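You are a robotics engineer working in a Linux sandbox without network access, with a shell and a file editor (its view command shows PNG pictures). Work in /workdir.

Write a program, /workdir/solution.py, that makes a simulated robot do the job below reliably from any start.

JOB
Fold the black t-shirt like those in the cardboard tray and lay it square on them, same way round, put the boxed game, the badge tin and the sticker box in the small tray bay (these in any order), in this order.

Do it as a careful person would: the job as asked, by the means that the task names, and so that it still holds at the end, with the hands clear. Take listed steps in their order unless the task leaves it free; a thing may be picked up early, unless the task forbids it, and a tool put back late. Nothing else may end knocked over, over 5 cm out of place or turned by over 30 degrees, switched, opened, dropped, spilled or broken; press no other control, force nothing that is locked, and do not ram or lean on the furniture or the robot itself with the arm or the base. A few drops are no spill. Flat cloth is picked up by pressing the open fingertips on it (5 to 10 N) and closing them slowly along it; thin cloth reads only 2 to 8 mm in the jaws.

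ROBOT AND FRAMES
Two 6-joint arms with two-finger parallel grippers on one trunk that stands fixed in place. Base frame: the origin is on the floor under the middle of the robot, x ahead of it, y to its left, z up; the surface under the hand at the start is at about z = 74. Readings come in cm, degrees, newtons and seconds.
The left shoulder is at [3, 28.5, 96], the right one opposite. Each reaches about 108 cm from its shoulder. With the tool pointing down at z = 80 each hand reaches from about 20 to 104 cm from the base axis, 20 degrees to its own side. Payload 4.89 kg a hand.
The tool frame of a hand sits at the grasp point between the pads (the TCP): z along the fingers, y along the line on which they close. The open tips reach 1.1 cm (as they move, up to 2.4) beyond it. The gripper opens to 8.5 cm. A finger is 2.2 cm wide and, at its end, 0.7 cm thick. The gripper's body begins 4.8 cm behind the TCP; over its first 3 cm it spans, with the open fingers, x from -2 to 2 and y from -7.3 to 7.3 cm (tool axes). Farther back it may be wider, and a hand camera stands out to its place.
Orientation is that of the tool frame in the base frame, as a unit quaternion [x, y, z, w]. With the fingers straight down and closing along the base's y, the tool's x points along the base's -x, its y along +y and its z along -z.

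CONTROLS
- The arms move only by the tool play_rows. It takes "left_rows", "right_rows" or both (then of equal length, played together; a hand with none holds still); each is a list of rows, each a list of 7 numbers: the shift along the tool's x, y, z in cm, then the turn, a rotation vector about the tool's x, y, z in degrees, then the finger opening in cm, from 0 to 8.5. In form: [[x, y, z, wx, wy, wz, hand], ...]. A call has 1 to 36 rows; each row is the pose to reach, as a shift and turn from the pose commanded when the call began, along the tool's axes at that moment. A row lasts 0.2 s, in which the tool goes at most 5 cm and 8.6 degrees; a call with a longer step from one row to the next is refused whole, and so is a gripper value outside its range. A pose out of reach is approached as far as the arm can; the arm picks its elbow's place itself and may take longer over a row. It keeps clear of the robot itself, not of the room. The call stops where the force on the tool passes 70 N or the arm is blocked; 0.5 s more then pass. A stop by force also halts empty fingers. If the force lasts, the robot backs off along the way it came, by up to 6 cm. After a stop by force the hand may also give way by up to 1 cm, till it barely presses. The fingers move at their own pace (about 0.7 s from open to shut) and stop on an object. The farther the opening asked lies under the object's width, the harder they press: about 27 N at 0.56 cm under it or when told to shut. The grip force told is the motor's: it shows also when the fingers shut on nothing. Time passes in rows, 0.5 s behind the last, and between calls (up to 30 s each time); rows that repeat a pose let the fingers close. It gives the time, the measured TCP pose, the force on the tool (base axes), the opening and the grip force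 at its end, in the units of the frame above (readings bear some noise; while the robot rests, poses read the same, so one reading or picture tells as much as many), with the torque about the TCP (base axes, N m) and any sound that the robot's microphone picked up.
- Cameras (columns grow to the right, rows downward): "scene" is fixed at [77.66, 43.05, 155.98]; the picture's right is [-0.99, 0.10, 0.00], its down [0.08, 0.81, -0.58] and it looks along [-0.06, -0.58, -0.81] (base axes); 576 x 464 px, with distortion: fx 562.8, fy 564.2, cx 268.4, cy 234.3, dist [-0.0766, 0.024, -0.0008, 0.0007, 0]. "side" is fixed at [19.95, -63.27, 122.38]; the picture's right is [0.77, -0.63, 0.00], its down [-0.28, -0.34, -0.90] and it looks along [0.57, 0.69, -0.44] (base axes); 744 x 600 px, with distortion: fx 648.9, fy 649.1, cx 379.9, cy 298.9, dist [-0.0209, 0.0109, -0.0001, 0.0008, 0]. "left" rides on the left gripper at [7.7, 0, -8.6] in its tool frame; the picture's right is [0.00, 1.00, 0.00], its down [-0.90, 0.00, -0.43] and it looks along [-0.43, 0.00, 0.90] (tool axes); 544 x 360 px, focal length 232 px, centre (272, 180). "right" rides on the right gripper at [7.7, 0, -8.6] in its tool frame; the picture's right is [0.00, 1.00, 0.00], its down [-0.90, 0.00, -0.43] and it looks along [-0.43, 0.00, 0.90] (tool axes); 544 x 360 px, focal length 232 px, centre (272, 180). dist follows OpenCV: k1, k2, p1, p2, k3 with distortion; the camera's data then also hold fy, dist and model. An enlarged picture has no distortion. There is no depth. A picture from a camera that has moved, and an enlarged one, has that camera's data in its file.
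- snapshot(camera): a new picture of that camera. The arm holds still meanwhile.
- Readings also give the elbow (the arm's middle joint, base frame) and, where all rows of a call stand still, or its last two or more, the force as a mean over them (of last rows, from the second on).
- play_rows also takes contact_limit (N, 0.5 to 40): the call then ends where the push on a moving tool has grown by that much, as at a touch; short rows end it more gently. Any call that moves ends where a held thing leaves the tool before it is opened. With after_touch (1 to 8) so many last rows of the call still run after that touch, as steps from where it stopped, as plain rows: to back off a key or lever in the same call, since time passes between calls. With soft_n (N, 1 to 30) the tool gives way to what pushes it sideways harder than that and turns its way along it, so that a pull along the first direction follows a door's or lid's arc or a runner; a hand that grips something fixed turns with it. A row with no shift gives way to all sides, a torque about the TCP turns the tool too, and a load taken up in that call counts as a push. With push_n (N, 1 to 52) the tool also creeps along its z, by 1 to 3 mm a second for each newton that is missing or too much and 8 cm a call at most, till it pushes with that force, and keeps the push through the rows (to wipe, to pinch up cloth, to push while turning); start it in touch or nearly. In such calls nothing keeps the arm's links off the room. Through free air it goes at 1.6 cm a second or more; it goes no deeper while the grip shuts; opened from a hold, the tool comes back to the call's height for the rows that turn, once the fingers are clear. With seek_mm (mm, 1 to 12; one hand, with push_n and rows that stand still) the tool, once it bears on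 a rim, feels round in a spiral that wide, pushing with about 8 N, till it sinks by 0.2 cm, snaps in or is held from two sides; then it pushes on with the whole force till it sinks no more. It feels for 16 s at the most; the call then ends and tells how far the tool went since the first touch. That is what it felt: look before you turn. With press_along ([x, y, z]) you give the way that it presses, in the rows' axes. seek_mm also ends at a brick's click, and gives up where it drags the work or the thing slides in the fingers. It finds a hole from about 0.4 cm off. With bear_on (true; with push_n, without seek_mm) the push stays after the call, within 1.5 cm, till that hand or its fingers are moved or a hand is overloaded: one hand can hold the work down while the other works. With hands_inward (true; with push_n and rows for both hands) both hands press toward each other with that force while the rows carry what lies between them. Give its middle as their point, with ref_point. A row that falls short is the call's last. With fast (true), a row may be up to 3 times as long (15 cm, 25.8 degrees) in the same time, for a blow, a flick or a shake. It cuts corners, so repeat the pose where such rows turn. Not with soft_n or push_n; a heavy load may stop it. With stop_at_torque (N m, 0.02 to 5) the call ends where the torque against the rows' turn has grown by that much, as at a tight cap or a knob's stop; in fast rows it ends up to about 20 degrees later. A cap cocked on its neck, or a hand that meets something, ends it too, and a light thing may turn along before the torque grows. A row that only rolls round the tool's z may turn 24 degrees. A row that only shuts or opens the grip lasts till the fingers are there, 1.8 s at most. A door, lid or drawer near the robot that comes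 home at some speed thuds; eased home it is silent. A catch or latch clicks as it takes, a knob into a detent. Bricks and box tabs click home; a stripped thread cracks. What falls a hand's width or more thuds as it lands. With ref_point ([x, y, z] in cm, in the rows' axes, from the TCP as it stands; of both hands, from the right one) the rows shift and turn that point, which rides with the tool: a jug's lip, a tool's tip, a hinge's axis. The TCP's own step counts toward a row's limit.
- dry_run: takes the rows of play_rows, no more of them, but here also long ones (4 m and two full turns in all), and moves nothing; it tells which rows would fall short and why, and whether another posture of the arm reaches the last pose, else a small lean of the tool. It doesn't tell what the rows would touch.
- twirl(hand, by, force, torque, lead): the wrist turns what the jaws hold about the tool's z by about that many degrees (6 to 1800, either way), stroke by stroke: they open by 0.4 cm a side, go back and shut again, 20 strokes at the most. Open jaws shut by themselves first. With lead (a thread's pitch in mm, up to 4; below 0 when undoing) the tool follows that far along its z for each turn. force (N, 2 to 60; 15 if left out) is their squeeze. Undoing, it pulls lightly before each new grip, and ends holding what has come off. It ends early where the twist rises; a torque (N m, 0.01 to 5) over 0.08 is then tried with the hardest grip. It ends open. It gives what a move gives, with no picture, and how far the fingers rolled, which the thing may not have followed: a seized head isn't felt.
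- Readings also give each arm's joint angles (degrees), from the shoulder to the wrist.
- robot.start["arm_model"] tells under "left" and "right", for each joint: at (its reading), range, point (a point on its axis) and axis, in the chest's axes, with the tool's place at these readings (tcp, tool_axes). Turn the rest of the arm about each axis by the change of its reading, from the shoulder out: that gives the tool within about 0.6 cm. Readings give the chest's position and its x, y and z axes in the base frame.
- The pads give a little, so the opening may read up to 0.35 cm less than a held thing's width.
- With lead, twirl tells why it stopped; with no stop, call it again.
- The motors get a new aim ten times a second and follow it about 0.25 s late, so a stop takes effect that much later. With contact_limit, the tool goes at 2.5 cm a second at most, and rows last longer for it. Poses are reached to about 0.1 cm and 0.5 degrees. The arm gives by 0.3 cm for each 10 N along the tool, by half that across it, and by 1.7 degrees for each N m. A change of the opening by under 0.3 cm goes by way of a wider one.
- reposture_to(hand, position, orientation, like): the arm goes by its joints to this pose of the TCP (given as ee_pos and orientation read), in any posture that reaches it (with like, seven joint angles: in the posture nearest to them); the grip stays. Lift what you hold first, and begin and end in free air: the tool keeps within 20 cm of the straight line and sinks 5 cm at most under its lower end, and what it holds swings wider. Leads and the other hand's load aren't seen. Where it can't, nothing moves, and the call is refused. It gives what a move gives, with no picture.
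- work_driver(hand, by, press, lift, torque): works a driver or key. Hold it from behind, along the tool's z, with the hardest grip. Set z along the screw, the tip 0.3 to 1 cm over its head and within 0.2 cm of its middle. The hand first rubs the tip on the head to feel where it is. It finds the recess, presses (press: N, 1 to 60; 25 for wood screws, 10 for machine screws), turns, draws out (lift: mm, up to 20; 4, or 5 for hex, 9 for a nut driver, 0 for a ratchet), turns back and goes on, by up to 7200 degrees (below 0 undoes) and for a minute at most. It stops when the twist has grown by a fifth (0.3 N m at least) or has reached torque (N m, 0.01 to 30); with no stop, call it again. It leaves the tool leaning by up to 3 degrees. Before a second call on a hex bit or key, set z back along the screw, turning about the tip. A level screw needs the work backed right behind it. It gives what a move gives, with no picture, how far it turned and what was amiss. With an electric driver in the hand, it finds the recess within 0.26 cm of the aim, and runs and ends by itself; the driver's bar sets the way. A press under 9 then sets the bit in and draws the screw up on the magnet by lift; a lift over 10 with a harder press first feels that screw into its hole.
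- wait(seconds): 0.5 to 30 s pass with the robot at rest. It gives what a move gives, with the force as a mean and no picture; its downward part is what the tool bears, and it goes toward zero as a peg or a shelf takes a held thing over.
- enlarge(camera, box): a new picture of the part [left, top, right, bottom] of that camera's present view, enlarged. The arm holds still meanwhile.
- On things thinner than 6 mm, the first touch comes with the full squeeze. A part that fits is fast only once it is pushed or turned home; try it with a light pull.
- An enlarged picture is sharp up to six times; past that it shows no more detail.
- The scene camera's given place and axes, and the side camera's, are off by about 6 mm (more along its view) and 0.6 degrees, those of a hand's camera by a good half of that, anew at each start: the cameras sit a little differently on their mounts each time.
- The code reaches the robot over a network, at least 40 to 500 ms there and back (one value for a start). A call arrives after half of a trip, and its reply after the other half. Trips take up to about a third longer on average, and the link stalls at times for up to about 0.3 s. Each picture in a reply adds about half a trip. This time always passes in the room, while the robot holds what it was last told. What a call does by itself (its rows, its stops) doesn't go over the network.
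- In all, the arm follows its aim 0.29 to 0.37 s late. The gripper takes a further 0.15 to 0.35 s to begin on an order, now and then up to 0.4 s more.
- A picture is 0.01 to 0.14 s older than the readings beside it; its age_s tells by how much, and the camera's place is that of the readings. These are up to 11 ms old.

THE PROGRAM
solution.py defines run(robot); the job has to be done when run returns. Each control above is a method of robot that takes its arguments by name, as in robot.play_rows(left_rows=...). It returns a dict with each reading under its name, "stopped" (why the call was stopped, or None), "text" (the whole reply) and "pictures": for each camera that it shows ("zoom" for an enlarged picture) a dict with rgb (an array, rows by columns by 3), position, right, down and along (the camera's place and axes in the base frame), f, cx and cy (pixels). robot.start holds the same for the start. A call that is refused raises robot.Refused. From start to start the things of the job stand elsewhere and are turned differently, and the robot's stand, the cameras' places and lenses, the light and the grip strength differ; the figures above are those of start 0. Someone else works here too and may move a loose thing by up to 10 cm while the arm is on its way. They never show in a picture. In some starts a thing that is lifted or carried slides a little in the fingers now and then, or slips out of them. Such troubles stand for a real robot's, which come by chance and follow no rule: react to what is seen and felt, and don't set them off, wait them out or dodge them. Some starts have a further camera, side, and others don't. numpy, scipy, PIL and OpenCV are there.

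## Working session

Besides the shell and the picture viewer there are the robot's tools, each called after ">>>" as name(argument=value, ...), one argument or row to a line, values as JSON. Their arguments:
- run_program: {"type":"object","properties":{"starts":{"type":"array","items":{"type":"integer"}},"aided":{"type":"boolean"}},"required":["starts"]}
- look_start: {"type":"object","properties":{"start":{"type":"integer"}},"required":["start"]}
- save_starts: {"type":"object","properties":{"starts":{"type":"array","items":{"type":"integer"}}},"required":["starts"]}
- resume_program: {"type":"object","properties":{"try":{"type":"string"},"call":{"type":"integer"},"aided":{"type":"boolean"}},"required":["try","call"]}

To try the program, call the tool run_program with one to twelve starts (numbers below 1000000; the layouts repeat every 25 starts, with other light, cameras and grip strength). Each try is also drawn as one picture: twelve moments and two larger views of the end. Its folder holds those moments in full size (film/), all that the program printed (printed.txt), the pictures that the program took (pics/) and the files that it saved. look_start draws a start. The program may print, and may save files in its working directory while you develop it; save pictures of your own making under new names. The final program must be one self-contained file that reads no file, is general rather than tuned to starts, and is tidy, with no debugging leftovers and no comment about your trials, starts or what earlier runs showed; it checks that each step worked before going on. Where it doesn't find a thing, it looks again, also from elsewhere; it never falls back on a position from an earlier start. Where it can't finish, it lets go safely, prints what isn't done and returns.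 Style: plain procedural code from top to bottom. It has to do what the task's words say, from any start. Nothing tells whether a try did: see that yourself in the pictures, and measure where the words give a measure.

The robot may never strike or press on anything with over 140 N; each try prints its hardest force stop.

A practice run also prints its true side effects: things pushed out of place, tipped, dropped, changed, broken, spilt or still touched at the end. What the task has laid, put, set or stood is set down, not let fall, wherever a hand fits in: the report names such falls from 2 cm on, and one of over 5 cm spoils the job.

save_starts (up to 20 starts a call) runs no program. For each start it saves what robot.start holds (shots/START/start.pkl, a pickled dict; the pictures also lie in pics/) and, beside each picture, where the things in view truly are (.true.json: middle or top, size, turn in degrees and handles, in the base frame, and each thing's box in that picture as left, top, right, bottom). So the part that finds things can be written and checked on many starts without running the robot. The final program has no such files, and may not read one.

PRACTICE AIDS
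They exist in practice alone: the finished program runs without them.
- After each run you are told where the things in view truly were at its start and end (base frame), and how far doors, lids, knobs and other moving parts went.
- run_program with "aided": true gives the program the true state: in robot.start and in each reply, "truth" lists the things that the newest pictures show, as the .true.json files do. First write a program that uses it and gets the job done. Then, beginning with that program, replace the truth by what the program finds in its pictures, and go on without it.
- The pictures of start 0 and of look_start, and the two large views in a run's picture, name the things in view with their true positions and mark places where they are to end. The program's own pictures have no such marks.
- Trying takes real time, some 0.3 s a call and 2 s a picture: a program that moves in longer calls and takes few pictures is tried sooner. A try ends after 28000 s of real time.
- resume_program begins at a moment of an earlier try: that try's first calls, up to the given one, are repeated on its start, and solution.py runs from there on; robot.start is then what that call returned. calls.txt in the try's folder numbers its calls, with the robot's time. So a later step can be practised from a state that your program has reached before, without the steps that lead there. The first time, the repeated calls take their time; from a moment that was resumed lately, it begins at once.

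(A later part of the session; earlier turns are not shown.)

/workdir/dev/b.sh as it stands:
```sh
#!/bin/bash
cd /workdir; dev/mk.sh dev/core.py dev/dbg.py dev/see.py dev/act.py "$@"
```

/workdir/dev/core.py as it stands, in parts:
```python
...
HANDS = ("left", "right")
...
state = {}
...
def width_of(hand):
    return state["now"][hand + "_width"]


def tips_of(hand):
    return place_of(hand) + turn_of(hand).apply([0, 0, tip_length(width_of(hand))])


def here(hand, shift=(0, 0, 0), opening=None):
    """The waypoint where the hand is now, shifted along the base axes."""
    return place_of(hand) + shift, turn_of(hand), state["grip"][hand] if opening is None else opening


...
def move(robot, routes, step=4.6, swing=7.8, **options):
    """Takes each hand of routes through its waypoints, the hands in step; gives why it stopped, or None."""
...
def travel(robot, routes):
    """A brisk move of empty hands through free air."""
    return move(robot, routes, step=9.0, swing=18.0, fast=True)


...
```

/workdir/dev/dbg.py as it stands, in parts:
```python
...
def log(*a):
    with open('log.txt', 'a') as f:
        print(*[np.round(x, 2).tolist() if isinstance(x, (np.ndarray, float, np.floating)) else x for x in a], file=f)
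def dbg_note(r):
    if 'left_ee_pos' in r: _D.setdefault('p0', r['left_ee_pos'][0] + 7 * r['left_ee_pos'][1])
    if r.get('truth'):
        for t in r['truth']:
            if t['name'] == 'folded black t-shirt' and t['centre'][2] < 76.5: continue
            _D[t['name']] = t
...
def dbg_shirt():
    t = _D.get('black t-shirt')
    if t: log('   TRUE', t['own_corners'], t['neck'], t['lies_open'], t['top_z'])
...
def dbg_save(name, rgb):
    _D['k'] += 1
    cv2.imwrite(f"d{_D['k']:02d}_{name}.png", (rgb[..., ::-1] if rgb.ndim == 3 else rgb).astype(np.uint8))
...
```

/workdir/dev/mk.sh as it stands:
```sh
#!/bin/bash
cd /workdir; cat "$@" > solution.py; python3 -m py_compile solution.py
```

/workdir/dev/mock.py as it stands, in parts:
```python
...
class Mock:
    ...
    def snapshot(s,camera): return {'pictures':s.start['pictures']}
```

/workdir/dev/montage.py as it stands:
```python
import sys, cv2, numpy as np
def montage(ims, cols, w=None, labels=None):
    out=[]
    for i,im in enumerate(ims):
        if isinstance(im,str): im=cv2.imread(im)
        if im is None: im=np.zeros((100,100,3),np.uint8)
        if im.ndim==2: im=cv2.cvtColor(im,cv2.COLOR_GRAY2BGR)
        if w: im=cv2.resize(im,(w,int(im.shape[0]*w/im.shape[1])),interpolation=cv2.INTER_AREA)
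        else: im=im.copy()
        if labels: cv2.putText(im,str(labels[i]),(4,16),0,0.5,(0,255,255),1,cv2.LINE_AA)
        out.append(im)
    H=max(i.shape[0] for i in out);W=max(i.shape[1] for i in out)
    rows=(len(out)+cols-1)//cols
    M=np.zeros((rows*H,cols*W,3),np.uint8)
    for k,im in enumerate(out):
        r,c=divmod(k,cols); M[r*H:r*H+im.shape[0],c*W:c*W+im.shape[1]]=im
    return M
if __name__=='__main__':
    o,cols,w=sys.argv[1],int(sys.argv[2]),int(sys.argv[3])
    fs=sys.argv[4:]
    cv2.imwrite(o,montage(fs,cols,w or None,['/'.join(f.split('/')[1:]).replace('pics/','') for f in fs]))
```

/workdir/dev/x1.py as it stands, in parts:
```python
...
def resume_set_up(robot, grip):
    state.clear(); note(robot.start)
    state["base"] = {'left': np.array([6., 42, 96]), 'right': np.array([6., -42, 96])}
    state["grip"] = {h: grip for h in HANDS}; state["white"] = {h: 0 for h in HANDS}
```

```bash
cd /workdir && cat dev/see.py
```

```text
# ---------------------------------------------------------------- cameras and maps

CELL = 0.25
MAP_FROM = np.array([10.0, -100.0])
MAP_SHAPE = (400, 640)
GRID = np.moveaxis(np.indices(MAP_SHAPE), 0, -1) * CELL + MAP_FROM
CAMERA_ON_TOOL = np.array([7.7, 0.0, -8.6])
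CLEAR_OF_FINGERS = [111, 0, 433, 213]


def camera_pose(target, height, slant):
    """The waypoint from which a hand's camera, this high and slanted forwards, has the target clear of the fingers."""
    turn = tool(0, slant - 10.6)
    eye = at((target[0] - height * np.tan(np.radians(slant)), target[1]), height)
    return eye - turn.apply(CAMERA_ON_TOOL), turn, 8.5


def view(robot, hand):
    picture = note(robot.enlarge(camera=hand, box=CLEAR_OF_FINGERS))["pictures"]["zoom"]
    dbg_dump(dict(picture, white=state["white"][hand]))  #DBG
    return dict(picture, white=state["white"][hand])


def wide_view(robot, hand):
    picture = note(robot.snapshot(camera=hand))["pictures"][hand]
    dbg_dump(dict(picture, white=state["white"][hand]))  #DBG
    return dict(picture, white=state["white"][hand])


def tints(picture):
    """Blue against red, green against both, and the brightness of red, as logarithms and free of colour cast."""
    smooth = cv2.GaussianBlur(picture["rgb"].astype(np.float32), (0, 0), 0.9)
    red, green, blue = np.moveaxis(np.log(smooth + 4.0), -1, 0)
    return (np.dstack([blue - red, green - (red + blue) / 2, red]) - picture.get("white", 0)).astype(np.float32)


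def white_of(picture):
    """The tints of the pale grey things in a picture."""
    values = tints(picture)
    grey = values[(np.abs(values[..., 0]) < 0.25) & (np.abs(values[..., 1]) < 0.12)]
    return np.median(grey[grey[:, 2] > np.percentile(grey[:, 2], 90) - 0.5], axis=0)


def project(picture, points):
    rel = np.asarray(points, float) - picture["position"]
    depth = np.maximum(rel @ picture["along"], 1e-3)
    return np.stack([picture["cx"] + picture["f"] * (rel @ picture["right"]) / depth,
                     picture["cy"] + picture["f"] * (rel @ picture["down"]) / depth], -1) - 0.5


def place_seen(picture, pixel, height):
    """Where the line of sight through a pixel meets the level this high over the table."""
    ray = picture["along"] * picture["f"] + picture["right"] * (pixel[0] + 0.5 - picture["cx"]) \
        + picture["down"] * (pixel[1] + 0.5 - picture["cy"])
    return (picture["position"] + ray * (TABLE + height - picture["position"][2]) / min(ray[2], -1.0))[:2]


def plan_view(picture, height):
    """The three tints as maps of the level this high over the table; NaN where the picture does not reach."""
    pixels = project(picture, np.dstack([GRID, np.full(MAP_SHAPE, TABLE + height)])).astype(np.float32)
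    maps = cv2.remap(tints(picture), np.clip(pixels, -9, 9999), None, cv2.INTER_LINEAR, borderValue=(np.nan,) * 3)
    return np.moveaxis(maps, -1, 0)


def sample(values, places):
    cells = (np.asarray(places, float) - MAP_FROM) / CELL
    return ndimage.map_coordinates(values, np.moveaxis(cells, -1, 0), order=1, mode="nearest")


def disc(radius):
    size = 2 * int(round(radius / CELL)) + 1
    return cv2.getStructuringElement(cv2.MORPH_ELLIPSE, (size, size))


def grown(mask, radius):
    return cv2.dilate(mask.astype(np.uint8), disc(radius)) > 0


def shrunk(mask, radius):
    return cv2.erode(mask.astype(np.uint8), disc(radius)) > 0


def area_of(mask):
    return float(mask.sum()) * CELL ** 2


def largest_patch(mask):
    """The largest connected part of a mask, with its holes filled."""
    count, labels, stats, _ = cv2.connectedComponentsWithStats(mask.astype(np.uint8), connectivity=4)
    return ndimage.binary_fill_holes(labels == 1 + np.argmax(stats[1:, 4])) if count > 1 else mask


def rectangle(pose, length, width):
    return (np.abs(seen_from(GRID, pose)) < (length / 2, width / 2)).all(axis=2)


def outline(mask):
    contours, _ = cv2.findContours(mask.astype(np.uint8), cv2.RETR_EXTERNAL, cv2.CHAIN_APPROX_NONE)
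    return max(contours, key=len)[:, 0, ::-1] * CELL + MAP_FROM


def depth_map(mask):
    """How far each cell lies inside the mask, in cm; negative outside."""
    inside = cv2.distanceTransform(mask.astype(np.uint8), cv2.DIST_L2, 5)
    outside = cv2.distanceTransform((~mask).astype(np.uint8), cv2.DIST_L2, 5)
    return np.where(mask, inside - 0.5, 0.5 - outside) * CELL


def traced(*corners):
    """Points along a line through the corners, and their mirror images."""
    half = np.vstack([np.linspace(a, b, int(np.linalg.norm(np.subtract(b, a))) + 2)
                      for a, b in zip(corners, corners[1:])])
    return np.vstack([half, half * (1, -1)])


def fit_edge(depth, points, pose):
    """Moves a pose till the points lie on the edge of a mask; gives the pose and the mean miss in cm."""
    result = optimize.least_squares(lambda change: sample(depth, placed(points, pose + change - 1)), np.ones(3),
                                    loss="cauchy", f_scale=0.5, diff_step=0.05, x_scale=[1, 1, 3], max_nfev=20)
    return pose + result.x - 1, float(np.mean(np.minimum(np.abs(result.fun), 3.0)))


def edge_at(mask, pose, along, side):
    """How far the mask reaches to one side (+1 left, -1 right) of a pose's axis, at that place along it."""
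    offsets = np.arange(0, 50, 0.1)
    line = placed(np.c_[np.full(len(offsets), along), side * offsets], pose)
    inside = sample(mask.astype(np.float32), line) > 0.5
    return float(offsets[inside].max()) if inside.any() else 0.0


def box_of(mask, pose):
    """The pose, length and width of a mask that is about square, from a rough pose of its middle."""
    steps = np.arange(-6.0, 6.1)
    for _ in range(2):
        left, right = (np.polyfit(steps, [edge_at(mask, pose, k, side) for k in steps], 1) for side in (1, -1))
        back, front = (np.percentile([edge_at(mask, pose + (0, 0, 90), k, side) for k in steps], 85)
                       for side in (1, -1))
        pose = np.append(placed(((front - back) / 2, (left[1] - right[1]) / 2), pose),
                         pose[2] + np.degrees(np.arctan((left[0] - right[0]) / 2)))
    return pose, front + back, left[1] + right[1]


# ---------------------------------------------------------------- seeing the mat and the tray

TRAY_LENGTH, TRAY_WIDTH, TRAY_HEIGHT = 42.0, 25.6, 2.8
BAY_MIDDLE, BAY_LENGTH, BAY_WIDTH, BAY_FLOOR = 15.0, 11.0, 24.6, 0.4
STACK_HEIGHT = 4.6
TRAY_EDGE = traced((-21, 0), (-21, 12.8), (21, 12.8), (21, 0))


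def mat_in(picture, height=0.4):
    """The cells that show the blue mat, and the tint maps measured against the mat's own tints."""
    maps = plan_view(picture, height)
    bluish = (maps[0] > 0.3) & (maps[0] < 0.85) & (np.abs(maps[1] - 0.05) < 0.2)
    mat = bluish & largest_patch(grown(shrunk(bluish, 0.5), 0.5))
    if area_of(mat) < 200:
        return None, None
    maps = maps - np.median(maps[:, mat], axis=1)[:, None, None]
    return grown(shrunk((np.abs(maps[0]) < 0.23) & (np.abs(maps[1]) < 0.15), 0.5), 0.5), maps


def cardboard_in(picture, height):
    blue, green, light = plan_view(picture, height)
    return (blue < -0.3) & (np.abs(green) < 0.18) & (light > -1.0)


def find_tray(picture):
    """The middle of the tray, headed towards its small bay."""
    card = cardboard_in(picture, TRAY_HEIGHT)
    tray = grown(shrunk(largest_patch(shrunk(grown(card, 0.5), 0.5)), 1.0), 1.0)
    if area_of(tray) < 0.8 * TRAY_LENGTH * TRAY_WIDTH:
        return None
    middle, (first, second), angle = cv2.minAreaRect(outline(tray).astype(np.float32))
    pose, miss = fit_edge(depth_map(tray), TRAY_EDGE, np.array([*middle, angle + 90 * (second > first)]))
    if seen_from(GRID[tray & card], pose)[:, 0].mean() < 0:
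        pose[2] += 180
    log('tray', pose, miss, dbg_true('stall tray'))  #DBG
    return np.append(pose[:2], wrap(pose[2])) if miss < 0.6 else None


def print_in(picture, height):
    """The cells that show the blue or the orange of a shirt's print."""
    blue, green, light = plan_view(picture, height)
    return ((blue - 2 * green > 0.42) & (green < -0.04)) | ((blue < -0.5) & (light > -0.6))


def stack_in(picture, tray, height):
    """The cells of the tray's large bay that are covered by shirts."""
    covered = rectangle(tray, TRAY_LENGTH - 1, TRAY_WIDTH - 0.5) & ~cardboard_in(picture, height)
    return grown(shrunk(largest_patch(grown(shrunk(covered, 0.5), 0.5)), 0.75), 0.75)


def find_stack(picture, tray):
    """The middle of the folded shirts, headed from their print towards their collars."""
    stack = stack_in(picture, tray, STACK_HEIGHT - 0.7) & ~np.isnan(plan_view(picture, STACK_HEIGHT)[0])
    if not 300 < area_of(stack) < 560:
        return None
    pose, length, width = box_of(stack, np.append(GRID[stack].mean(axis=0), tray[2]))
    printed = shrunk(stack, 1.5) & print_in(picture, STACK_HEIGHT)
    if printed.any() and seen_from(GRID[printed], pose)[:, 0].mean() > 0:
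        pose[2] = wrap(pose[2] + 180)
    log('stack', pose, length, width, area_of(stack), area_of(printed), dbg_true('folded black t-shirt'))  #DBG
    return pose


# ---------------------------------------------------------------- seeing the shirt

SHIRT_LENGTH, SHIRT_HALF = 43.3, 15.5
HEM_EDGE = traced((0, 0), (0, SHIRT_HALF), (16, SHIRT_HALF))
NECK_EDGE = traced((-1.3, 0), (-1.1, 3), (0, 5.2), (-1.7, 6.8), (-2.6, 9))
SHOULDER_EDGE = traced((-1.3, 0), (-1.1, 3), (0, 5.2), (-1.7, 6.8), (-4.5, 14))


def shirt_in(picture, height=0.4):
    """The cells on and beside the mat that show the loose shirt."""
    mat, maps = mat_in(picture, height)
    if mat is None:
        return None
    low, high = state["mat"]
    dark = (maps[0] < -0.23) & (maps[0] > -0.75) & (maps[1] < 0.1) & (maps[2] < 0.3)
    near_mat = ((GRID > low - (1.0, 8)) & (GRID < high + (0, 8))).all(axis=2)
    cloth = (dark | print_in(picture, height) & shrunk(grown(dark, 2), 2.25)) & near_mat \
        & ~rectangle(state["tray"], TRAY_LENGTH + 1, TRAY_WIDTH + 1)
    shirt = largest_patch(grown(shrunk(cloth, 0.5), 0.5))
    return shirt if area_of(shirt) > 60 else None


def find_hem(shirt):
    """The middle of the hem, headed towards the neck, if the hem lies open."""
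    depth = depth_map(shirt)
    corners = cv2.approxPolyDP(outline(shirt).astype(np.float32), 1.0, True)[:, 0].astype(float)
    guesses = [np.append((a + b) / 2, heading(b - a) + 90) for a in corners for b in corners
               if 23 < np.linalg.norm(b - a) < 35]
    guesses.sort(key=lambda pose: np.abs(sample(depth, placed(HEM_EDGE, pose))).mean())
    fits = [fit_edge(depth, HEM_EDGE, pose) for pose in guesses[:3]]
    log('hem', *[(np.round(p, 1).tolist(), round(m, 2)) for p, m in fits])  #DBG
    fits = [(pose, miss) for pose, miss in fits if miss < 0.9 and sample(depth, placed([(8, 0)], pose))[0] > 5]
    return min(fits, key=lambda fit: fit[1])[0] if fits else None


def lies_face_up(picture, shirt, hem):
    """Whether the lettering of the front shows: it begins 19 cm from the hem, well before the orange digits."""
    printed = print_in(picture, 0.4) & shrunk(shirt, 0.75)
    if area_of(printed) < 6:
        return False
    orange = printed & (plan_view(picture, 0.4)[0] < 0)
    begins = np.percentile(seen_from(GRID[printed], hem)[:, 0], 3)
    lead = np.percentile(seen_from(GRID[orange], hem)[:, 0], 3) - begins if area_of(orange) > 1 else 3.5
    log('lettering', area_of(printed), begins, lead)  #DBG
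    return begins - 1.5 * lead < 16.8


# ---------------------------------------------------------------- seeing the small things

SIZES = {"boxed game": (5.6, 2.4, 7.4), "sticker box": (5.2, 3.6, 3.0), "badge tin": (4.9, 4.9, 2.7)}
COMPASS = np.array([towards(angle) for angle in range(0, 360, 15)])


def colour_of(name, picture):
    """The pixels that have the thing's colour; a weaker tint will do for its shaded, lettered sides."""
    blue, green, light = np.moveaxis(tints(picture), -1, 0)
    if name == "boxed game":
        return ndimage.binary_dilation(green > 0.4, iterations=9, mask=(green > 0.28) | (green > 0.2) & (light < -0.6))
    if name == "sticker box":
        shaded = (blue > 0.3) & (green < -0.02) & (light < -0.8)
        return ndimage.binary_dilation((blue - 2 * green > 0.76) & (blue > 0.6), iterations=9, mask=shaded)
    return (blue < -0.6) & (green < -0.26)


def corners_of(name, size, pose):
    """Points whose outline is that of the thing's coloured part: a whole box, or the tin's lid."""
    if name == "badge tin":
        plan, levels = COMPASS * size[0] / 2, (size[2] - 0.7, size[2])
    else:
        plan, levels = np.array([(1, 1), (1, -1), (-1, -1), (-1, 1)]) * size[:2] / 2, (0, size[2])
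    return np.vstack([np.c_[placed(plan, pose), np.full(len(plan), TABLE + level)] for level in levels])


def fit_thing(name, size, picture, pixels):
    """The pose at which a thing of this size has the outline of the pixels, and the miss in cm."""
    start = place_seen(picture, (pixels.min(axis=0) + pixels.max(axis=0)) / 2, size[2] / 2)
    scale = (at(start, size[2] / 2) - picture["position"]) @ picture["along"] / picture["f"]
    extent = (pixels @ COMPASS.T).max(axis=0)

    def misses(pose):
        gaps = ((project(picture, corners_of(name, size, pose)) @ COMPASS.T).max(axis=0) - extent) * scale
        return gaps - 0.5 * gaps.mean()

    guesses = sorted((np.append(start, yaw) for yaw in range(10, 190, 15)), key=lambda pose: misses(pose).std())
    fits = [optimize.least_squares(misses, pose, x_scale=[1, 1, 15], max_nfev=12) for pose in guesses[:3]]
    best = min(fits, key=lambda fit: fit.cost)
    return best.x, float(np.sqrt(np.mean(best.fun ** 2)))


def find_thing(name, picture, near, within):
    """The pose and the size, as it stands or lies, of the thing, if the picture shows it near that place."""
    a, b, c = SIZES[name]
    sizes = [(a, b, c)] if name == "badge tin" else [(a, b, c), (a, c, b), (c, b, a)]
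    mask = cv2.morphologyEx(colour_of(name, picture).astype(np.uint8), cv2.MORPH_CLOSE, np.ones((5, 5), np.uint8))
    mask = cv2.morphologyEx(mask, cv2.MORPH_OPEN, np.ones((3, 3), np.uint8))
    fits = []
    for contour in cv2.findContours(mask, cv2.RETR_EXTERNAL, cv2.CHAIN_APPROX_SIMPLE)[0]:
        hull = cv2.convexHull(contour)[:, 0]
        place = place_seen(picture, hull.mean(axis=0), c / 2)
        scale = (at(place, c / 2) - picture["position"]) @ picture["along"] / picture["f"]
        if np.linalg.norm(place - near) < within and 7 < cv2.contourArea(hull) * scale ** 2 < 90:
            for size in sizes:
                pose, miss = fit_thing(name, size, picture, hull)
                fits.append((miss + 0.12 * (size != sizes[0]), pose, size))
    fits = [fit for fit in fits if seen_from(fit[1][:2], state["tray"])[0] > 3]
    log(name, *[(round(m, 2), np.round(p, 1).tolist(), s[2]) for m, p, s in sorted(fits, key=lambda f: f[0])[:4]], dbg_true(name))  #DBG
    fits = [fit for fit in fits if fit[0] < 0.55]
    return min(fits, key=lambda fit: fit[0])[1:] if fits else None
```

```bash
cd /workdir && cat dev/dbg.py dev/x1.py dev/x2.py dev/kin.py dev/l.sh dev/show.py
```

```text
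import time as _time, pickle as _pickle, sys as _sys
_D = {'t0': _time.time(), 'n': 0, 'k': 0}
def log(*a):
    with open('log.txt', 'a') as f:
        print(*[np.round(x, 2).tolist() if isinstance(x, (np.ndarray, float, np.floating)) else x for x in a], file=f)
def dbg_note(r):
    if 'left_ee_pos' in r: _D.setdefault('p0', r['left_ee_pos'][0] + 7 * r['left_ee_pos'][1])
    if r.get('truth'):
        for t in r['truth']:
            if t['name'] == 'folded black t-shirt' and t['centre'][2] < 76.5: continue
            _D[t['name']] = t
def dbg_move(rows, options, goals):
    r = state['now']
    f = _sys._getframe(2)
    if f.f_code.co_name == 'travel': f = f.f_back
    keys = ('t:', 'left_', 'right_', 'chest', 'left joints', 'right joints', 'truth')
    extra = ' | '.join(l for l in r['text'].split('\n') if not l.startswith(keys))
    log(f"[{f.f_code.co_name}] t={r['t']} real={_time.time()-_D['t0']:.0f} n={len(next(iter(rows.values())))}",
        *[f"{h[0]}:{np.round(tips_of(h)-[0,0,74],1).tolist()} e{np.linalg.norm(place_of(h)-goals[h][0]):.1f} F{r[h+'_ft_force']} w{r[h+'_width']} g{r[h+'_finger_force']}" for h in goals], extra[:300])
def dbg_shirt():
    t = _D.get('black t-shirt')
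    if t: log('   TRUE', t['own_corners'], t['neck'], t['lies_open'], t['top_z'])
def dbg_snap(robot, name, point=None, radius=30, cams=('scene', 'side')):
    for c in cams:
        try: r = robot.snapshot(camera=c)
        except robot.Refused: continue
        dbg_note(r)
        dbg_save(name + '_' + c, r['pictures'][c]['rgb'])
    dbg_shirt()
def dbg_save(name, rgb):
    _D['k'] += 1
    cv2.imwrite(f"d{_D['k']:02d}_{name}.png", (rgb[..., ::-1] if rgb.ndim == 3 else rgb).astype(np.uint8))
def dbg_dump(obj):
    _D['k'] += 1
    f = _sys._getframe(2)
    if f.f_code.co_name == 'look_at_shirt': f = f.f_back
    _pickle.dump(dict(obj, mat=state.get('mat'), tray=state.get('tray'), truth={k: v for k, v in _D.items() if isinstance(v, dict)}), open(f"d{_D['k']:02d}_{f.f_code.co_name}.pkl", 'wb'))
    log('PIC', _D['k'], f.f_code.co_name)
def dbg_true(name):
    t = _D.get(name)
    return f"TRUE {t['centre']} {t['yaw']}" if t else ''
def VAR(k, *values):
    if 'seed' not in _D:
        import os
        _D['seed'] = int(abs(_D.get('p0', 0)) * 100)
    v = values[np.random.RandomState(_D['seed'] * 31 + k).randint(len(values))]
    if ('v', k) not in _D: _D[('v', k)] = 1; log('VAR', k, v)
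    return v

def zoom_on(robot, cam, p, name, r=22):
    pic = robot.snapshot(camera=cam)['pictures'][cam]
    c = project(pic, p); s = r * pic['f'] / ((p - pic['position']) @ pic['along'])
    h, w = pic['rgb'].shape[:2]
    dbg_save(name, robot.enlarge(camera=cam, box=[int(max(0, c[0] - s)), int(max(0, c[1] - s)), int(min(w, c[0] + s)), int(min(h, c[1] + s))])['pictures']['zoom']['rgb'])

def resume_set_up(robot, grip):
    state.clear(); note(robot.start)
    state["base"] = {'left': np.array([6., 42, 96]), 'right': np.array([6., -42, 96])}
    state["grip"] = {h: grip for h in HANDS}; state["white"] = {h: 0 for h in HANDS}
def run(robot):
    resume_set_up(robot, 3.0)
    p = tips_of('right')
    dbg_save('a_hand', robot.snapshot(camera='right')['pictures']['right']['rgb'])
    dbg_save('a_left', robot.snapshot(camera='left')['pictures']['left']['rgb'])
    zoom_on(robot, 'scene', p, 'a_scene', 12)
    log(robot.wait(seconds=1.0)['right_ft_force'])
    for rows in ({'left_rows': [[0,0,-5,0,0,0,3]]}, {'left_rows': [[0,0,-5,0,0,0,3],[-28,0,-5,0,0,0,3]]}, {'left_rows': [[0,0,-5,0,0,0,3],[0,50,-5,0,0,0,3]],'right_rows': [[0,0,-5,0,0,0,3]]*2}):
        r = robot.dry_run(**rows); log({k: v for k, v in r.items() if k != 'truth'})
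import pickle, numpy as np
exec(open('/workdir/dev/core.py').read()); exec(open('/workdir/dev/dbg.py').read())
exec(open('/workdir/dev/see.py').read())
class R: start=pickle.load(open('/workdir/shots/0/start.pkl','rb'))
set_up(R)
def links(hand, place, turn):
    side = 1 if hand == "left" else -1
    B=state['base'][hand]
    along, across = turn.apply([0, 0, 1]), turn.apply([1, 0, 0])
    wrist = place - 24.2 * along - B
    out = towards(heading(wrist) + side * np.degrees(np.arcsin(min(1.0, 13.4 / np.linalg.norm(wrist[:2])))))
    n = np.append(left_of(out), 0.0); o=np.append(out,0)
    link = unit(np.cross(along, n)); j = wrist - 10.0 * link
    r,z=j@o,j[2]; d=min(np.hypot(r,z),81.6)
    a=np.arctan2(z,r)+np.arccos((42.5**2+d*d-39.2**2)/(2*42.5*d))
    e=42.5*(np.cos(a)*o+np.sin(a)*np.array([0,0,1.]))
    i=-side*n
    w1=r*o+[0,0,z]+0.7*i
    y=turn.apply([0,1,0])
    L={'sh':(0*i,13.8*i,6.5),'up':(13.8*i,13.8*i+e,5.5),'el':(13.8*i+e,e,6),'fo':(e+.7*i,w1,4.2),'w1':(w1,j,4.2),'w2':(j,wrist,4.2),'w3':(wrist,place-B-8*along,4.2),
       'fi':(place-B-8*along,place-B+1*along,1.5),'kn':(place-B-6*along-5*y,place-B-6*along+5*y,2),'cam':(place-B-9*along,place-B-9.5*along+8*across,2.5)}
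    return {k:(a+B,b+B,r) for k,(a,b,r) in L.items()}
def clear(l,r):
    A,Bb=links('left',*l[:2]),links('right',*r[:2]); best=(99,)
    t=np.linspace(0,1,15)[:,None]
    for ka,(a0,a1,ra) in A.items():
        for kb,(b0,b1,rb) in Bb.items():
            d=np.linalg.norm((a0+t*(a1-a0))[:,None]-(b0+t*(b1-b0))[None],axis=2).min()-ra-rb
            if d<best[0]: best=(round(float(d),1),ka,kb)
    return best
if __name__=='__main__':
    print(arm_at('left',np.array([48.01,-0.07,92.16]),tool(0,25,180)), 'j7=24.9', np.sqrt(42.5**2+39.2**2+2*42.5*39.2*np.cos(np.radians(84.3))))
    print(arm_at('right',np.array([56.78,-38.58,112.07]),tool(0,25,180)), 'j7=-8.6', np.sqrt(42.5**2+39.2**2+2*42.5*39.2*np.cos(np.radians(72.8))))
    for y in (0,90,150,-170): print(y, arm_at('right',np.array([56.78,-38.58,112.07]),tool(y)), np.degrees(lean_and_yaw('right',np.array([56.78,-38.58,112.07]),tool(y,20,30))))
    for xl,xr,y,z,lean in [(28,72,-20,45,0),(28,72,-35,20,20),(28,72,-52,3,20),(28,72,-52,3,45),(33,70,-52,3,45),(33,70,-56,3,45),(36,70,-56,3,45),(36,70,-56,3,60),(33,70,-45,3,45)]:
        l=tip_pose(at((xl,y),z),tool(0,lean,-90),0); r=tip_pose(at((xr,y),z),tool(150),0)
        print(xl,xr,y,z,lean,np.round(arm_at('left',*l[:2])),np.round(arm_at('right',*r[:2])),clear(l,r))
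    print('regrasp')
    for pl,pr,yl,yr in [((36,-22),(66,-22),0,150),((66,-22),(36,-22),-180,0),((66,-30),(36,-22),-180,0),((36,-30),(66,-22),0,150)]:
      for z in (0,25,48):
        l=tip_pose(at(pl,z),reaching_tool('left',at(pl,z),yl),0); r=tip_pose(at(pr,z),reaching_tool('right',at(pr,z),yr),0)
        print(pl,pr,z,np.round(arm_at('left',*l[:2])),np.round(arm_at('right',*r[:2])),clear(l,r), np.round(np.degrees(np.arccos(-l[1].apply([0,0,1])[2]))))
    print('lay')
    for x,z,yc in [(22,48,-45),(22,48,-35),(30,38,-45),(45,22,-45),(67,1,-45),(72,1,-45)]:
        pl,pr=(x,yc+15),(x,yc-15)
        l=tip_pose(at(pl,z),reaching_tool('left',at(pl,z),-90),0); r=tip_pose(at(pr,z),reaching_tool('right',at(pr,z),90),0)
        print(pl,pr,z,np.round(arm_at('left',*l[:2])),np.round(arm_at('right',*r[:2])),clear(l,r), np.round(np.degrees(np.arccos(-l[1].apply([0,0,1])[2]))))
#!/bin/bash
# l.sh run pattern [width]
for d in /workdir/runs/$1_start*; do echo "== ${d##*start}"; grep -E "$2" $d/log.txt | sed 's/real=[0-9]* //; s/np.float64//g; s/; the commanded pose.*//' | cut -c1-${3:-200}; done
import sys,glob,pickle,cv2,numpy as np
sys.path.insert(0,'/workdir/dev')
from montage import montage
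o,cols,w=sys.argv[1],int(sys.argv[2]),int(sys.argv[3])
lut=(255*(np.arange(256)/255)**0.7).astype(np.uint8)
ims=[];L=[]
for pat in sys.argv[4:]:
    for f in sorted(glob.glob('/workdir/runs/'+pat)):
        if f.endswith('pkl'): im=np.ascontiguousarray(pickle.load(open(f,'rb'))['rgb'][...,::-1])
        else: im=cv2.imread(f)
        ims.append(lut[im]); L.append(f.split('runs/')[1][:-4].replace('start','s'))
cv2.imwrite('/workdir/view/'+o+'.png',montage(ims,cols,w or None,L))
```

>>> resume_program(
  try="009_start104",
  call=22,
)

```text
start 104: the program ran to its end; ended at 67 s after 8 calls; force stops 0; side effects: club tee is still touched; picture: runs/010_start104/film.png
truly, at the start (base frame, cm): black t-shirt middle [53.8, -15.6, 77.2], its own corners (two of the hem, then the upper outer ends) [[45.9, -16.1, 74.1], [53.1, -15.1, 74.1], [58.7, -25.4, 74.1], [48.3, -7.9, 74.1]], the middle of its top edge [62.2, -17.7, 74.5], 20% lying open; boxed game middle [87.3, 2.8, 77.7], turned -90.0 degrees; small tray bay top [74.4, 20.6, 74.4], turned -87.0 degrees; badge tin middle [86.3, 29.7, 75.3], turned 148.0 degrees; sticker box middle [77.9, -1.4, 75.5], turned -21.0 degrees; air blower middle [50.0, 39.5, 79.1], turned -90.0 degrees; folded black t-shirt middle [53.1, 19.1, 77.5], turned -86.0 degrees; swab tube middle [43.0, 39.5, 77.8], turned -90.0 degrees; contact fluid bottle middle [50.0, 47.0, 77.5], turned -90.0 degrees; folded black t-shirt middle [54.4, 19.8, 75.4], turned -89.0 degrees; stall tray middle [59.4, 19.9, 75.4], turned -87.0 degrees; care caddy middle [67.6, 47.0, 75.5], turned -90.0 degrees; contact eraser middle [43.0, 47.0, 76.3], turned -90.0 degrees; screen spray bottle middle [50.0, 54.5, 79.0], turned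 -90.0 degrees; green nozzle cap middle [39.7, 43.3, 74.9], turned 90.0 degrees; blue cap middle [36.5, 39.5, 75.4], turned 90.0 degrees
truly, at the end (base frame, cm): black t-shirt middle [55.1, -27.5, 75.3], its own corners (two of the hem, then the upper outer ends) [[75.9, -11.4, 74.2], [77.9, -41.4, 83.4], [45.5, -50.9, 75.2], [43.8, -11.0, 74.1]], the middle of its top edge [35.6, -28.2, 74.2], 92% lying open; boxed game middle [87.3, 2.8, 77.7], turned -90.0 degrees; small tray bay top [74.4, 20.6, 74.4], turned -87.0 degrees; badge tin middle [86.3, 29.7, 75.3], turned 148.0 degrees; sticker box middle [77.9, -1.4, 75.5], turned -21.0 degrees; black thumb nut middle [71.3, -57.0, 79.2], turned -90.0 degrees; burnt video chip middle [91.0, -48.8, 74.5], turned -90.0 degrees; new memory chip middle [81.8, -59.5, 75.3], turned -90.0 degrees; burnt memory chip middle [94.2, -48.8, 74.5], turned -90.0 degrees; chip pad middle [84.0, -59.5, 74.4], turned -90.0 degrees; new video chip middle [86.2, -59.5, 75.3], turned -90.0 degrees; tin shield middle [66.5, -63.2, 77.7], turned -90.0 degrees; grey washing tub middle [102.0, -2.5, 78.2], turned -90.0 degrees; black thumb nut middle [71.3, -69.4, 79.2], turned -90.0 degrees; yellow cloth middle [104.9, -37.1, 75.7], its own corners [[93.5, -32.2, 74.9], [98.0, -37.5, 74.1], [110.4, -46.5, 74.1], [109.1, -32.6, 75.3]], 29% lying open; black thumb nut middle [61.7, -69.4, 79.2], turned -90.0 degrees
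```

```bash
cd /workdir && ls runs/010_start104 && cat runs/010_start104/log.txt && cat runs/010_start104/calls.txt | cut -c1-300 | tail -14 && python3 dev/show.py out 3 600 '010_start104/d*.png'
```

```text
calls.txt
d01_a_hand.png
d02_a_left.png
d03_a_scene.png
film
film.png
log.txt
pics
printed.txt
solution.py
[0.3, 0.4, 0.0]
{'stopped': None, 'text': 'every row is in reach', 'every row is in reach': '', 'pictures': {}}
{'stopped': None, 'text': 'left hand would fall short: row 2 (row 2: joint 3 at its end (1 is at the shoulder); short by 22.9 cm and 0.0 degrees; no clear posture reaches the last pose from here)', 'left hand would fall short': 'row 2 (row 2: joint 3 at its end (1 is at the shoulder); short by 22.9 cm and 0.0 degrees; no clear posture reaches the last pose from here)', 'pictures': {}}
{'stopped': None, 'text': 'left hand would fall short: row 2 (row 2: joint 3 at its end (1 is at the shoulder); short by 46.1 cm and 0.0 degrees; no clear posture reaches the last pose from here)', 'left hand would fall short': 'row 2 (row 2: joint 3 at its end (1 is at the shoulder); short by 46.1 cm and 0.0 degrees; no clear posture reaches the last pose from here)', 'pictures': {}}
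17 40.0 s play_rows
18 48.5 s play_rows
19 50.6 s play_rows
20 55.9 s play_rows
21 60.8 s play_rows
22 63.1 s play_rows
23 63.3 s snapshot
24 63.6 s snapshot
25 64.0 s snapshot
26 64.3 s enlarge
27 66.1 s wait
28 66.3 s dry_run
29 66.5 s dry_run
30 66.8 s dry_run
```

View /workdir/view/out.png

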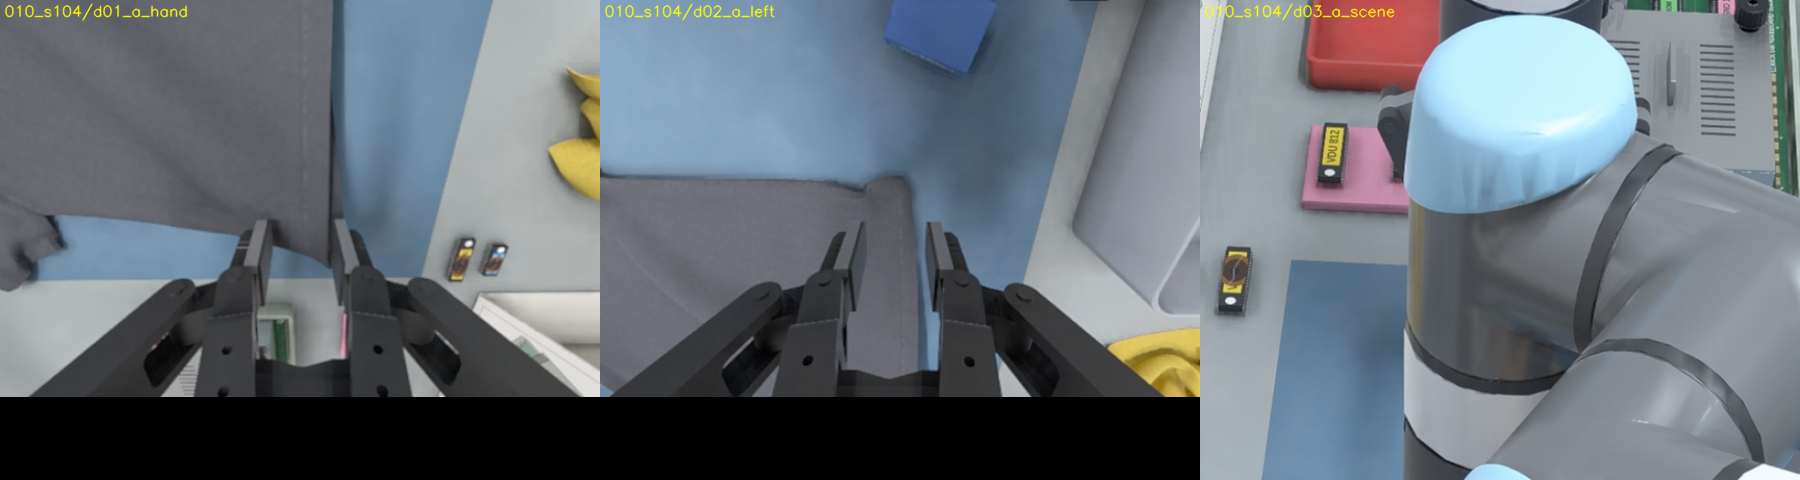

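```bash
cd /workdir && grep -n -E "lay |carry|let_go|pinch" runs/009_start104/log.txt | sed -n 1,24p | cut -c1-260
cat > dev/x2.py <<'EOF'
def peek(robot, name):
    r = robot.snapshot(camera='right'); dbg_note(r)
    dbg_save(name, r['pictures']['right']['rgb']); log(name, tips_of('right'), width_of('right')); dbg_shirt()
def run(robot):
    resume_set_up(robot, 3.0)
    peek(robot, 'start')
    move(robot, {'right': [here('right', (0, 0, 0), 8.5)] * 2}); peek(robot, 'open')
    travel(robot, {'right': [here('right', (0, -3, 0)), here('right', (0, 0, 0))]}); peek(robot, 'shake_y')
    travel(robot, {'right': [here('right', (0, 0, 4)), here('right', (0, 0, 0))]}); peek(robot, 'shake_z')
    for k in range(3):
        move(robot, {'right': [here('right', (0, 0, 4))]}); peek(robot, 'up')
EOF
dev/b.sh dev/x1.py dev/x2.py
```

```text
13:[pinch] t=12.7 real=41 n=5 l:[47.1, -7.3, 0.9] e0.1 F[-0.4, -0.5, -0.2] w4.07 g0.1 r:[57.7, -25.5, 0.9] e0.1 F[-0.4, 0.2, 0.5] w4.01 g0.0 
14:[pinch] t=17.6 real=229 n=10 l:[47.1, -7.3, 0.2] e0.5 F[-0.6, -0.7, 6.0] w0.28 g36.9 r:[57.9, -25.4, 0.2] e0.4 F[1.0, 0.3, 4.9] w0.21 g31.0 
15:[carry] t=21.6 real=372 n=11 l:[41.3, -7.5, 40.1] e0.1 F[-0.5, -0.4, -0.4] w0.28 g36.7 r:[69.4, -7.5, 39.7] e0.3 F[0.7, 0.1, 0.1] w0.21 g30.6 
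17:[carry] t=30.2 real=691 n=17 l:[35.3, -38.5, 1.4] e0.1 F[0.2, 0.3, -0.3] w0.28 g37.2 r:[75.2, -38.5, 1.4] e0.1 F[0.5, -0.2, 0.2] w0.21 g31.1 
18:[let_go] t=32.6 real=767 n=6 l:[35.2, -34.8, 9.1] e0.2 F[-0.1, 0.3, 0.3] w2.49 g0.0 r:[72.8, -37.6, 9.1] e0.1 F[0.0, -0.3, -0.2] w2.54 g0.1 
25:lay {'left': array([39.51413187, -9.65157599]), 'right': array([67.87065113, -8.08064792])} [31.75, -25.5, 0.0] -93.17
27:[pinch] t=40.0 real=794 n=3 l:[39.4, -9.7, 1.0] e0.1 F[0.0, 0.3, -0.6] w4.01 g0.1 r:[68.0, -8.1, 0.9] e0.1 F[-0.3, 0.8, 0.5] w4.03 g0.1 
28:[pinch] t=48.5 real=1029 n=10 l:[39.5, -9.7, 0.3] e0.5 F[0.3, -2.1, 7.0] w0.36 g6.4 r:[68.1, -8.0, 0.2] e0.5 F[-2.5, -2.8, 6.4] w0.26 g15.7 
29:[pinch] t=50.6 real=1090 n=4 l:[39.5, -9.6, 0.3] e0.2 F[1.0, -0.3, 2.7] w0.36 g6.0 
30:[carry] t=55.9 real=1230 n=22 l:[32.0, -11.1, 47.8] e0.4 F[0.1, 0.2, 0.0] w0.33 g3.9 r:[31.7, -40.1, 47.3] e0.7 F[-0.2, 0.6, -0.3] w0.26 g15.8 
31:[carry] t=60.8 real=1338 n=20 l:[74.3, -11.6, 1.1] e0.6 F[-0.5, 0.6, -0.6] w0.24 g37.0 r:[74.6, -40.1, 1.3] e0.5 F[0.2, -0.4, 0.2] w0.26 g15.9 
32:[let_go] t=63.1 real=1385 n=5 l:[75.5, -11.5, 8.6] e0.3 F[0.3, -0.4, 0.4] w3.04 g0.1 r:[75.6, -40.0, 8.9] e0.1 F[-0.1, 0.3, -1.0] w3.02 g0.1 
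39:[pinch] t=72.3 real=1486 n=5 l:[45.9, -10.5, 0.8] e0.3 F[0.0, -0.4, 0.6] w4.04 g0.0 r:[53.1, -51.7, 1.0] e0.1 F[-0.4, 0.5, 0.2] w3.97 g0.0 
40:[pinch] t=80.5 real=1725 n=10 l:[46.1, -10.5, 0.3] e0.3 F[0.6, -1.3, 5.1] w0.68 g6.0 r:[53.3, -51.7, 0.2] e0.6 F[1.1, -1.3, 7.4] w0.31 g37.2 
41:[pinch] t=82.7 real=1788 n=4 l:[46.1, -10.4, 0.4] e0.2 F[1.7, -1.1, 3.2] w0.68 g5.8 
42:[carry] t=87.7 real=1939 n=16 l:[41.2, -8.7, 39.7] e0.3 F[-0.1, -0.2, -0.1] w0.64 g5.6 r:[69.4, -8.5, 39.5] e0.5 F[0.4, -0.6, -0.6] w0.31 g36.7 
44:[carry] t=97.3 real=2178 n=17 l:[35.2, -39.5, 1.5] e0.1 F[0.1, -0.6, -0.9] w0.64 g5.3 r:[75.2, -39.5, 1.3] e0.2 F[0.9, 0.8, 0.0] w0.31 g36.8 
45:[let_go] t=100.0 real=2230 n=6 l:[35.2, -35.9, 9.0] e0.1 F[-0.5, 0.5, -0.5] w2.56 g0.1 r:[72.9, -38.3, 9.0] e0.3 F[0.5, 0.6, -0.9] w2.52 g0.0 
51:lay {'left': array([38.34728563, -8.54099258]), 'right': array([66.7387973 , -7.84668354])} [31.75, -25.5, 0.0] -91.4
53:[pinch] t=107.6 real=2250 n=4 l:[38.7, -8.6, 0.7] e0.5 F[0.5, -0.2, 0.0] w4.04 g0.0 r:[66.9, -7.8, 1.1] e0.2 F[-0.1, 0.0, -0.1] w4.01 g0.0 
54:[pinch] t=111.5 real=2325 n=10 l:[38.9, -8.7, 0.2] e0.3 F[-0.4, -3.1, 6.0] w0.25 g28.2 r:[67.0, -7.8, 0.2] e0.7 F[-2.0, -3.5, 6.1] w0.23 g30.0 
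55:[carry] t=116.7 real=2423 n=22 l:[31.8, -11.3, 47.9] e0.3 F[-0.5, 0.0, -0.9] w0.25 g28.0 r:[31.9, -39.9, 47.8] e0.2 F[0.0, 0.2, -0.8] w0.19 g29.7 
56:[carry] t=121.6 real=2501 n=20 l:[74.6, -10.8, 0.7] e0.4 F[-0.9, -0.4, 0.6] w0.25 g28.2 r:[74.5, -39.9, 1.0] e0.1 F[-0.5, -0.7, -0.1] w0.19 g30.0 
57:[let_go] t=124.1 real=2535 n=5 l:[75.7, -10.8, 8.1] e0.2 F[0.4, -0.5, -0.7] w3.03 g0.0 r:[75.2, -40.0, 8.4] e0.3 F[-1.4, 0.0, 0.5] w3.01 g0.1 
```

>>> resume_program(
  try="009_start104",
  call=22,
  aided=true,
)

```text
start 104: the program ran to its end; ended at 74 s after 13 calls; force stops 0; side effects: none; picture: runs/011_start104/film.png
truly, at the start (base frame, cm): black t-shirt middle [53.8, -15.6, 77.2], its own corners (two of the hem, then the upper outer ends) [[45.9, -16.1, 74.1], [53.1, -15.1, 74.1], [58.7, -25.4, 74.1], [48.3, -7.9, 74.1]], the middle of its top edge [62.2, -17.7, 74.5], 20% lying open; boxed game middle [87.3, 2.8, 77.7], turned -90.0 degrees; small tray bay top [74.4, 20.6, 74.4], turned -87.0 degrees; badge tin middle [86.3, 29.7, 75.3], turned 148.0 degrees; sticker box middle [77.9, -1.4, 75.5], turned -21.0 degrees; air blower middle [50.0, 39.5, 79.1], turned -90.0 degrees; folded black t-shirt middle [53.1, 19.1, 77.5], turned -86.0 degrees; swab tube middle [43.0, 39.5, 77.8], turned -90.0 degrees; contact fluid bottle middle [50.0, 47.0, 77.5], turned -90.0 degrees; folded black t-shirt middle [54.4, 19.8, 75.4], turned -89.0 degrees; stall tray middle [59.4, 19.9, 75.4], turned -87.0 degrees; care caddy middle [67.6, 47.0, 75.5], turned -90.0 degrees; contact eraser middle [43.0, 47.0, 76.3], turned -90.0 degrees; screen spray bottle middle [50.0, 54.5, 79.0], turned -90.0 degrees; green nozzle cap middle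 [39.7, 43.3, 74.9], turned 90.0 degrees; blue cap middle [36.5, 39.5, 75.4], turned 90.0 degrees
truly, at the end (base frame, cm): black t-shirt middle [63.2, -32.2, 74.8], its own corners (two of the hem, then the upper outer ends) [[83.5, -20.9, 75.0], [84.7, -45.3, 74.2], [56.5, -55.1, 75.2], [51.5, -13.9, 74.2]], the middle of its top edge [44.5, -33.7, 74.2], 81% lying open; boxed game middle [87.3, 2.8, 77.7], turned -90.0 degrees; small tray bay top [74.4, 20.6, 74.4], turned -87.0 degrees; badge tin middle [86.3, 29.7, 75.3], turned 148.0 degrees; sticker box middle [77.9, -1.4, 75.5], turned -21.0 degrees; black thumb nut middle [71.3, -57.0, 79.2], turned -90.0 degrees; burnt video chip middle [91.0, -48.8, 74.5], turned -90.0 degrees; grey washing tub middle [102.0, -2.5, 78.2], turned -90.0 degrees; new memory chip middle [81.8, -59.5, 75.3], turned -90.0 degrees; burnt memory chip middle [94.2, -48.8, 74.5], turned -90.0 degrees; new video chip middle [86.2, -59.5, 75.3], turned -90.0 degrees; chip pad middle [84.0, -59.5, 74.4], turned -90.0 degrees; tin shield middle [66.5, -63.2, 77.7], turned -90.0 degrees; black thumb nut middle [71.3, -69.4, 79.2], turned -90.0 degrees; yellow cloth middle [104.9, -37.1, 75.7], its own corners [[93.5, -32.2, 74.9], [98.0, -37.5, 74.1], [110.4, -46.5, 74.1], [109.1, -32.6, 75.3]], 29% lying open; stall tray middle [59.4, 19.9, 75.4], turned -87.0 degrees
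```

```bash
cd /workdir && cat runs/011_start104/log.txt | cut -c1-200 && python3 dev/show.py out 4 450 '011_start104/d*.png'
```

```text
start [75.6, -40.07, 82.9] 3.05
   TRUE [[75.9, -11.4, 74.2], [77.9, -41.4, 83.4], [45.5, -50.9, 75.2], [43.8, -11.0, 74.1]] [35.5, -28.2, 74.2] 0.92 84.2
[run] t=65.7 real=16 n=2 r:[75.6, -40.1, 10.1] e0.0 F[0.8, 0.7, 0.0] w8.52 g0.0 
open [75.61, -40.08, 84.09] 8.52
   TRUE [[77.5, -12.2, 74.2], [80.7, -41.4, 84.6], [49.5, -52.4, 75.3], [45.4, -11.4, 74.1]] [38.3, -30.4, 74.2] 0.9 85.4
[run] t=67.3 real=22 n=2 r:[75.6, -40.1, 9.9] e0.2 F[0.1, 0.0, -0.5] w8.52 g0.0 
shake_y [75.64, -40.06, 83.88] 8.52
   TRUE [[79.2, -14.0, 74.2], [80.7, -41.4, 84.5], [49.4, -52.5, 75.2], [46.9, -11.6, 74.2]] [39.0, -30.5, 74.3] 0.89 85.2
[run] t=68.9 real=27 n=2 r:[75.7, -40.1, 10.0] e0.1 F[0.0, 1.2, 0.1] w8.52 g0.1 
shake_z [75.68, -40.13, 83.98] 8.52
   TRUE [[79.2, -14.0, 74.2], [80.7, -41.5, 84.5], [50.7, -53.0, 75.3], [47.0, -11.6, 74.2]] [39.4, -30.9, 74.2] 0.89 85.2
[run] t=70.3 real=32 n=1 r:[75.6, -40.3, 13.8] e0.3 F[-0.1, -0.9, -0.3] w8.52 g0.1 
up [75.58, -40.31, 87.78] 8.52
   TRUE [[79.3, -14.1, 74.2], [80.6, -41.7, 88.3], [50.8, -53.2, 75.2], [47.1, -11.6, 74.2]] [39.7, -31.1, 74.2] 0.88 89.0
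[run] t=71.7 real=37 n=1 r:[75.7, -40.2, 17.8] e0.2 F[-0.6, 0.6, -0.8] w8.52 g0.0 
up [75.67, -40.19, 91.84] 8.52
   TRUE [[81.6, -17.5, 75.0], [80.7, -41.6, 92.4], [53.5, -54.2, 75.1], [49.2, -12.7, 74.2]] [42.0, -32.4, 74.2] 0.83 92.8
[run] t=73.2 real=43 n=1 r:[75.5, -40.1, 21.9] e0.2 F[0.2, -1.3, -0.2] w8.52 g0.0 
up [75.54, -40.12, 95.9] 8.52
   TRUE [[83.5, -20.9, 75.0], [84.7, -45.3, 74.2], [56.5, -55.1, 75.2], [51.5, -13.9, 74.2]] [44.5, -33.7, 74.2] 0.81 78.7
```

View /workdir/view/out.png

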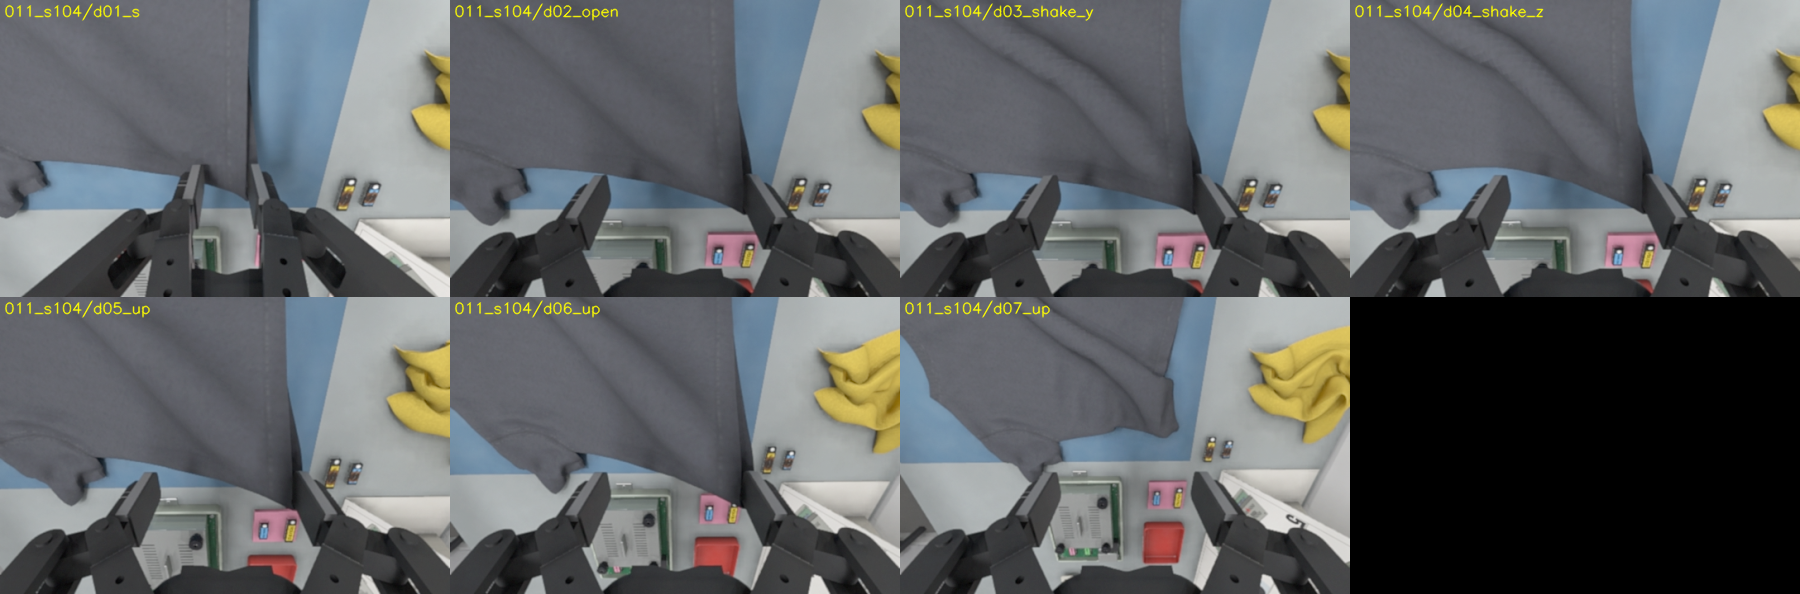

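```bash
cd /workdir
cat > dev/x2.py <<'EOF'
def peek(robot, name):
    for h in HANDS:
        r = robot.snapshot(camera=h); dbg_note(r)
        dbg_save(name + h, r['pictures'][h]['rgb'])
    log(name, tips_of('right'), width_of('right')); dbg_shirt()
def run(robot):
    resume_set_up(robot, 0)
    peek(robot, 'start')
    move(robot, {h: [here(h, (0, 0, 0), 3.0), here(h, (0, 0, 0.1), 3.0), here(h, (0.3, 0, 0.1), 3.0), here(h, (-1.5, 0, 0.3), 3.0), here(h, (-2.0, 0, 1.5), 3.0), here(h, (-2.5, 0, 3), 3.0)] for h in HANDS}); peek(robot, 'slack')
    move(robot, {h: [here(h, (0, 0, 4))] for h in HANDS}); peek(robot, 'up')
EOF
dev/b.sh dev/x1.py dev/x2.py
```

```text
(no output)
```

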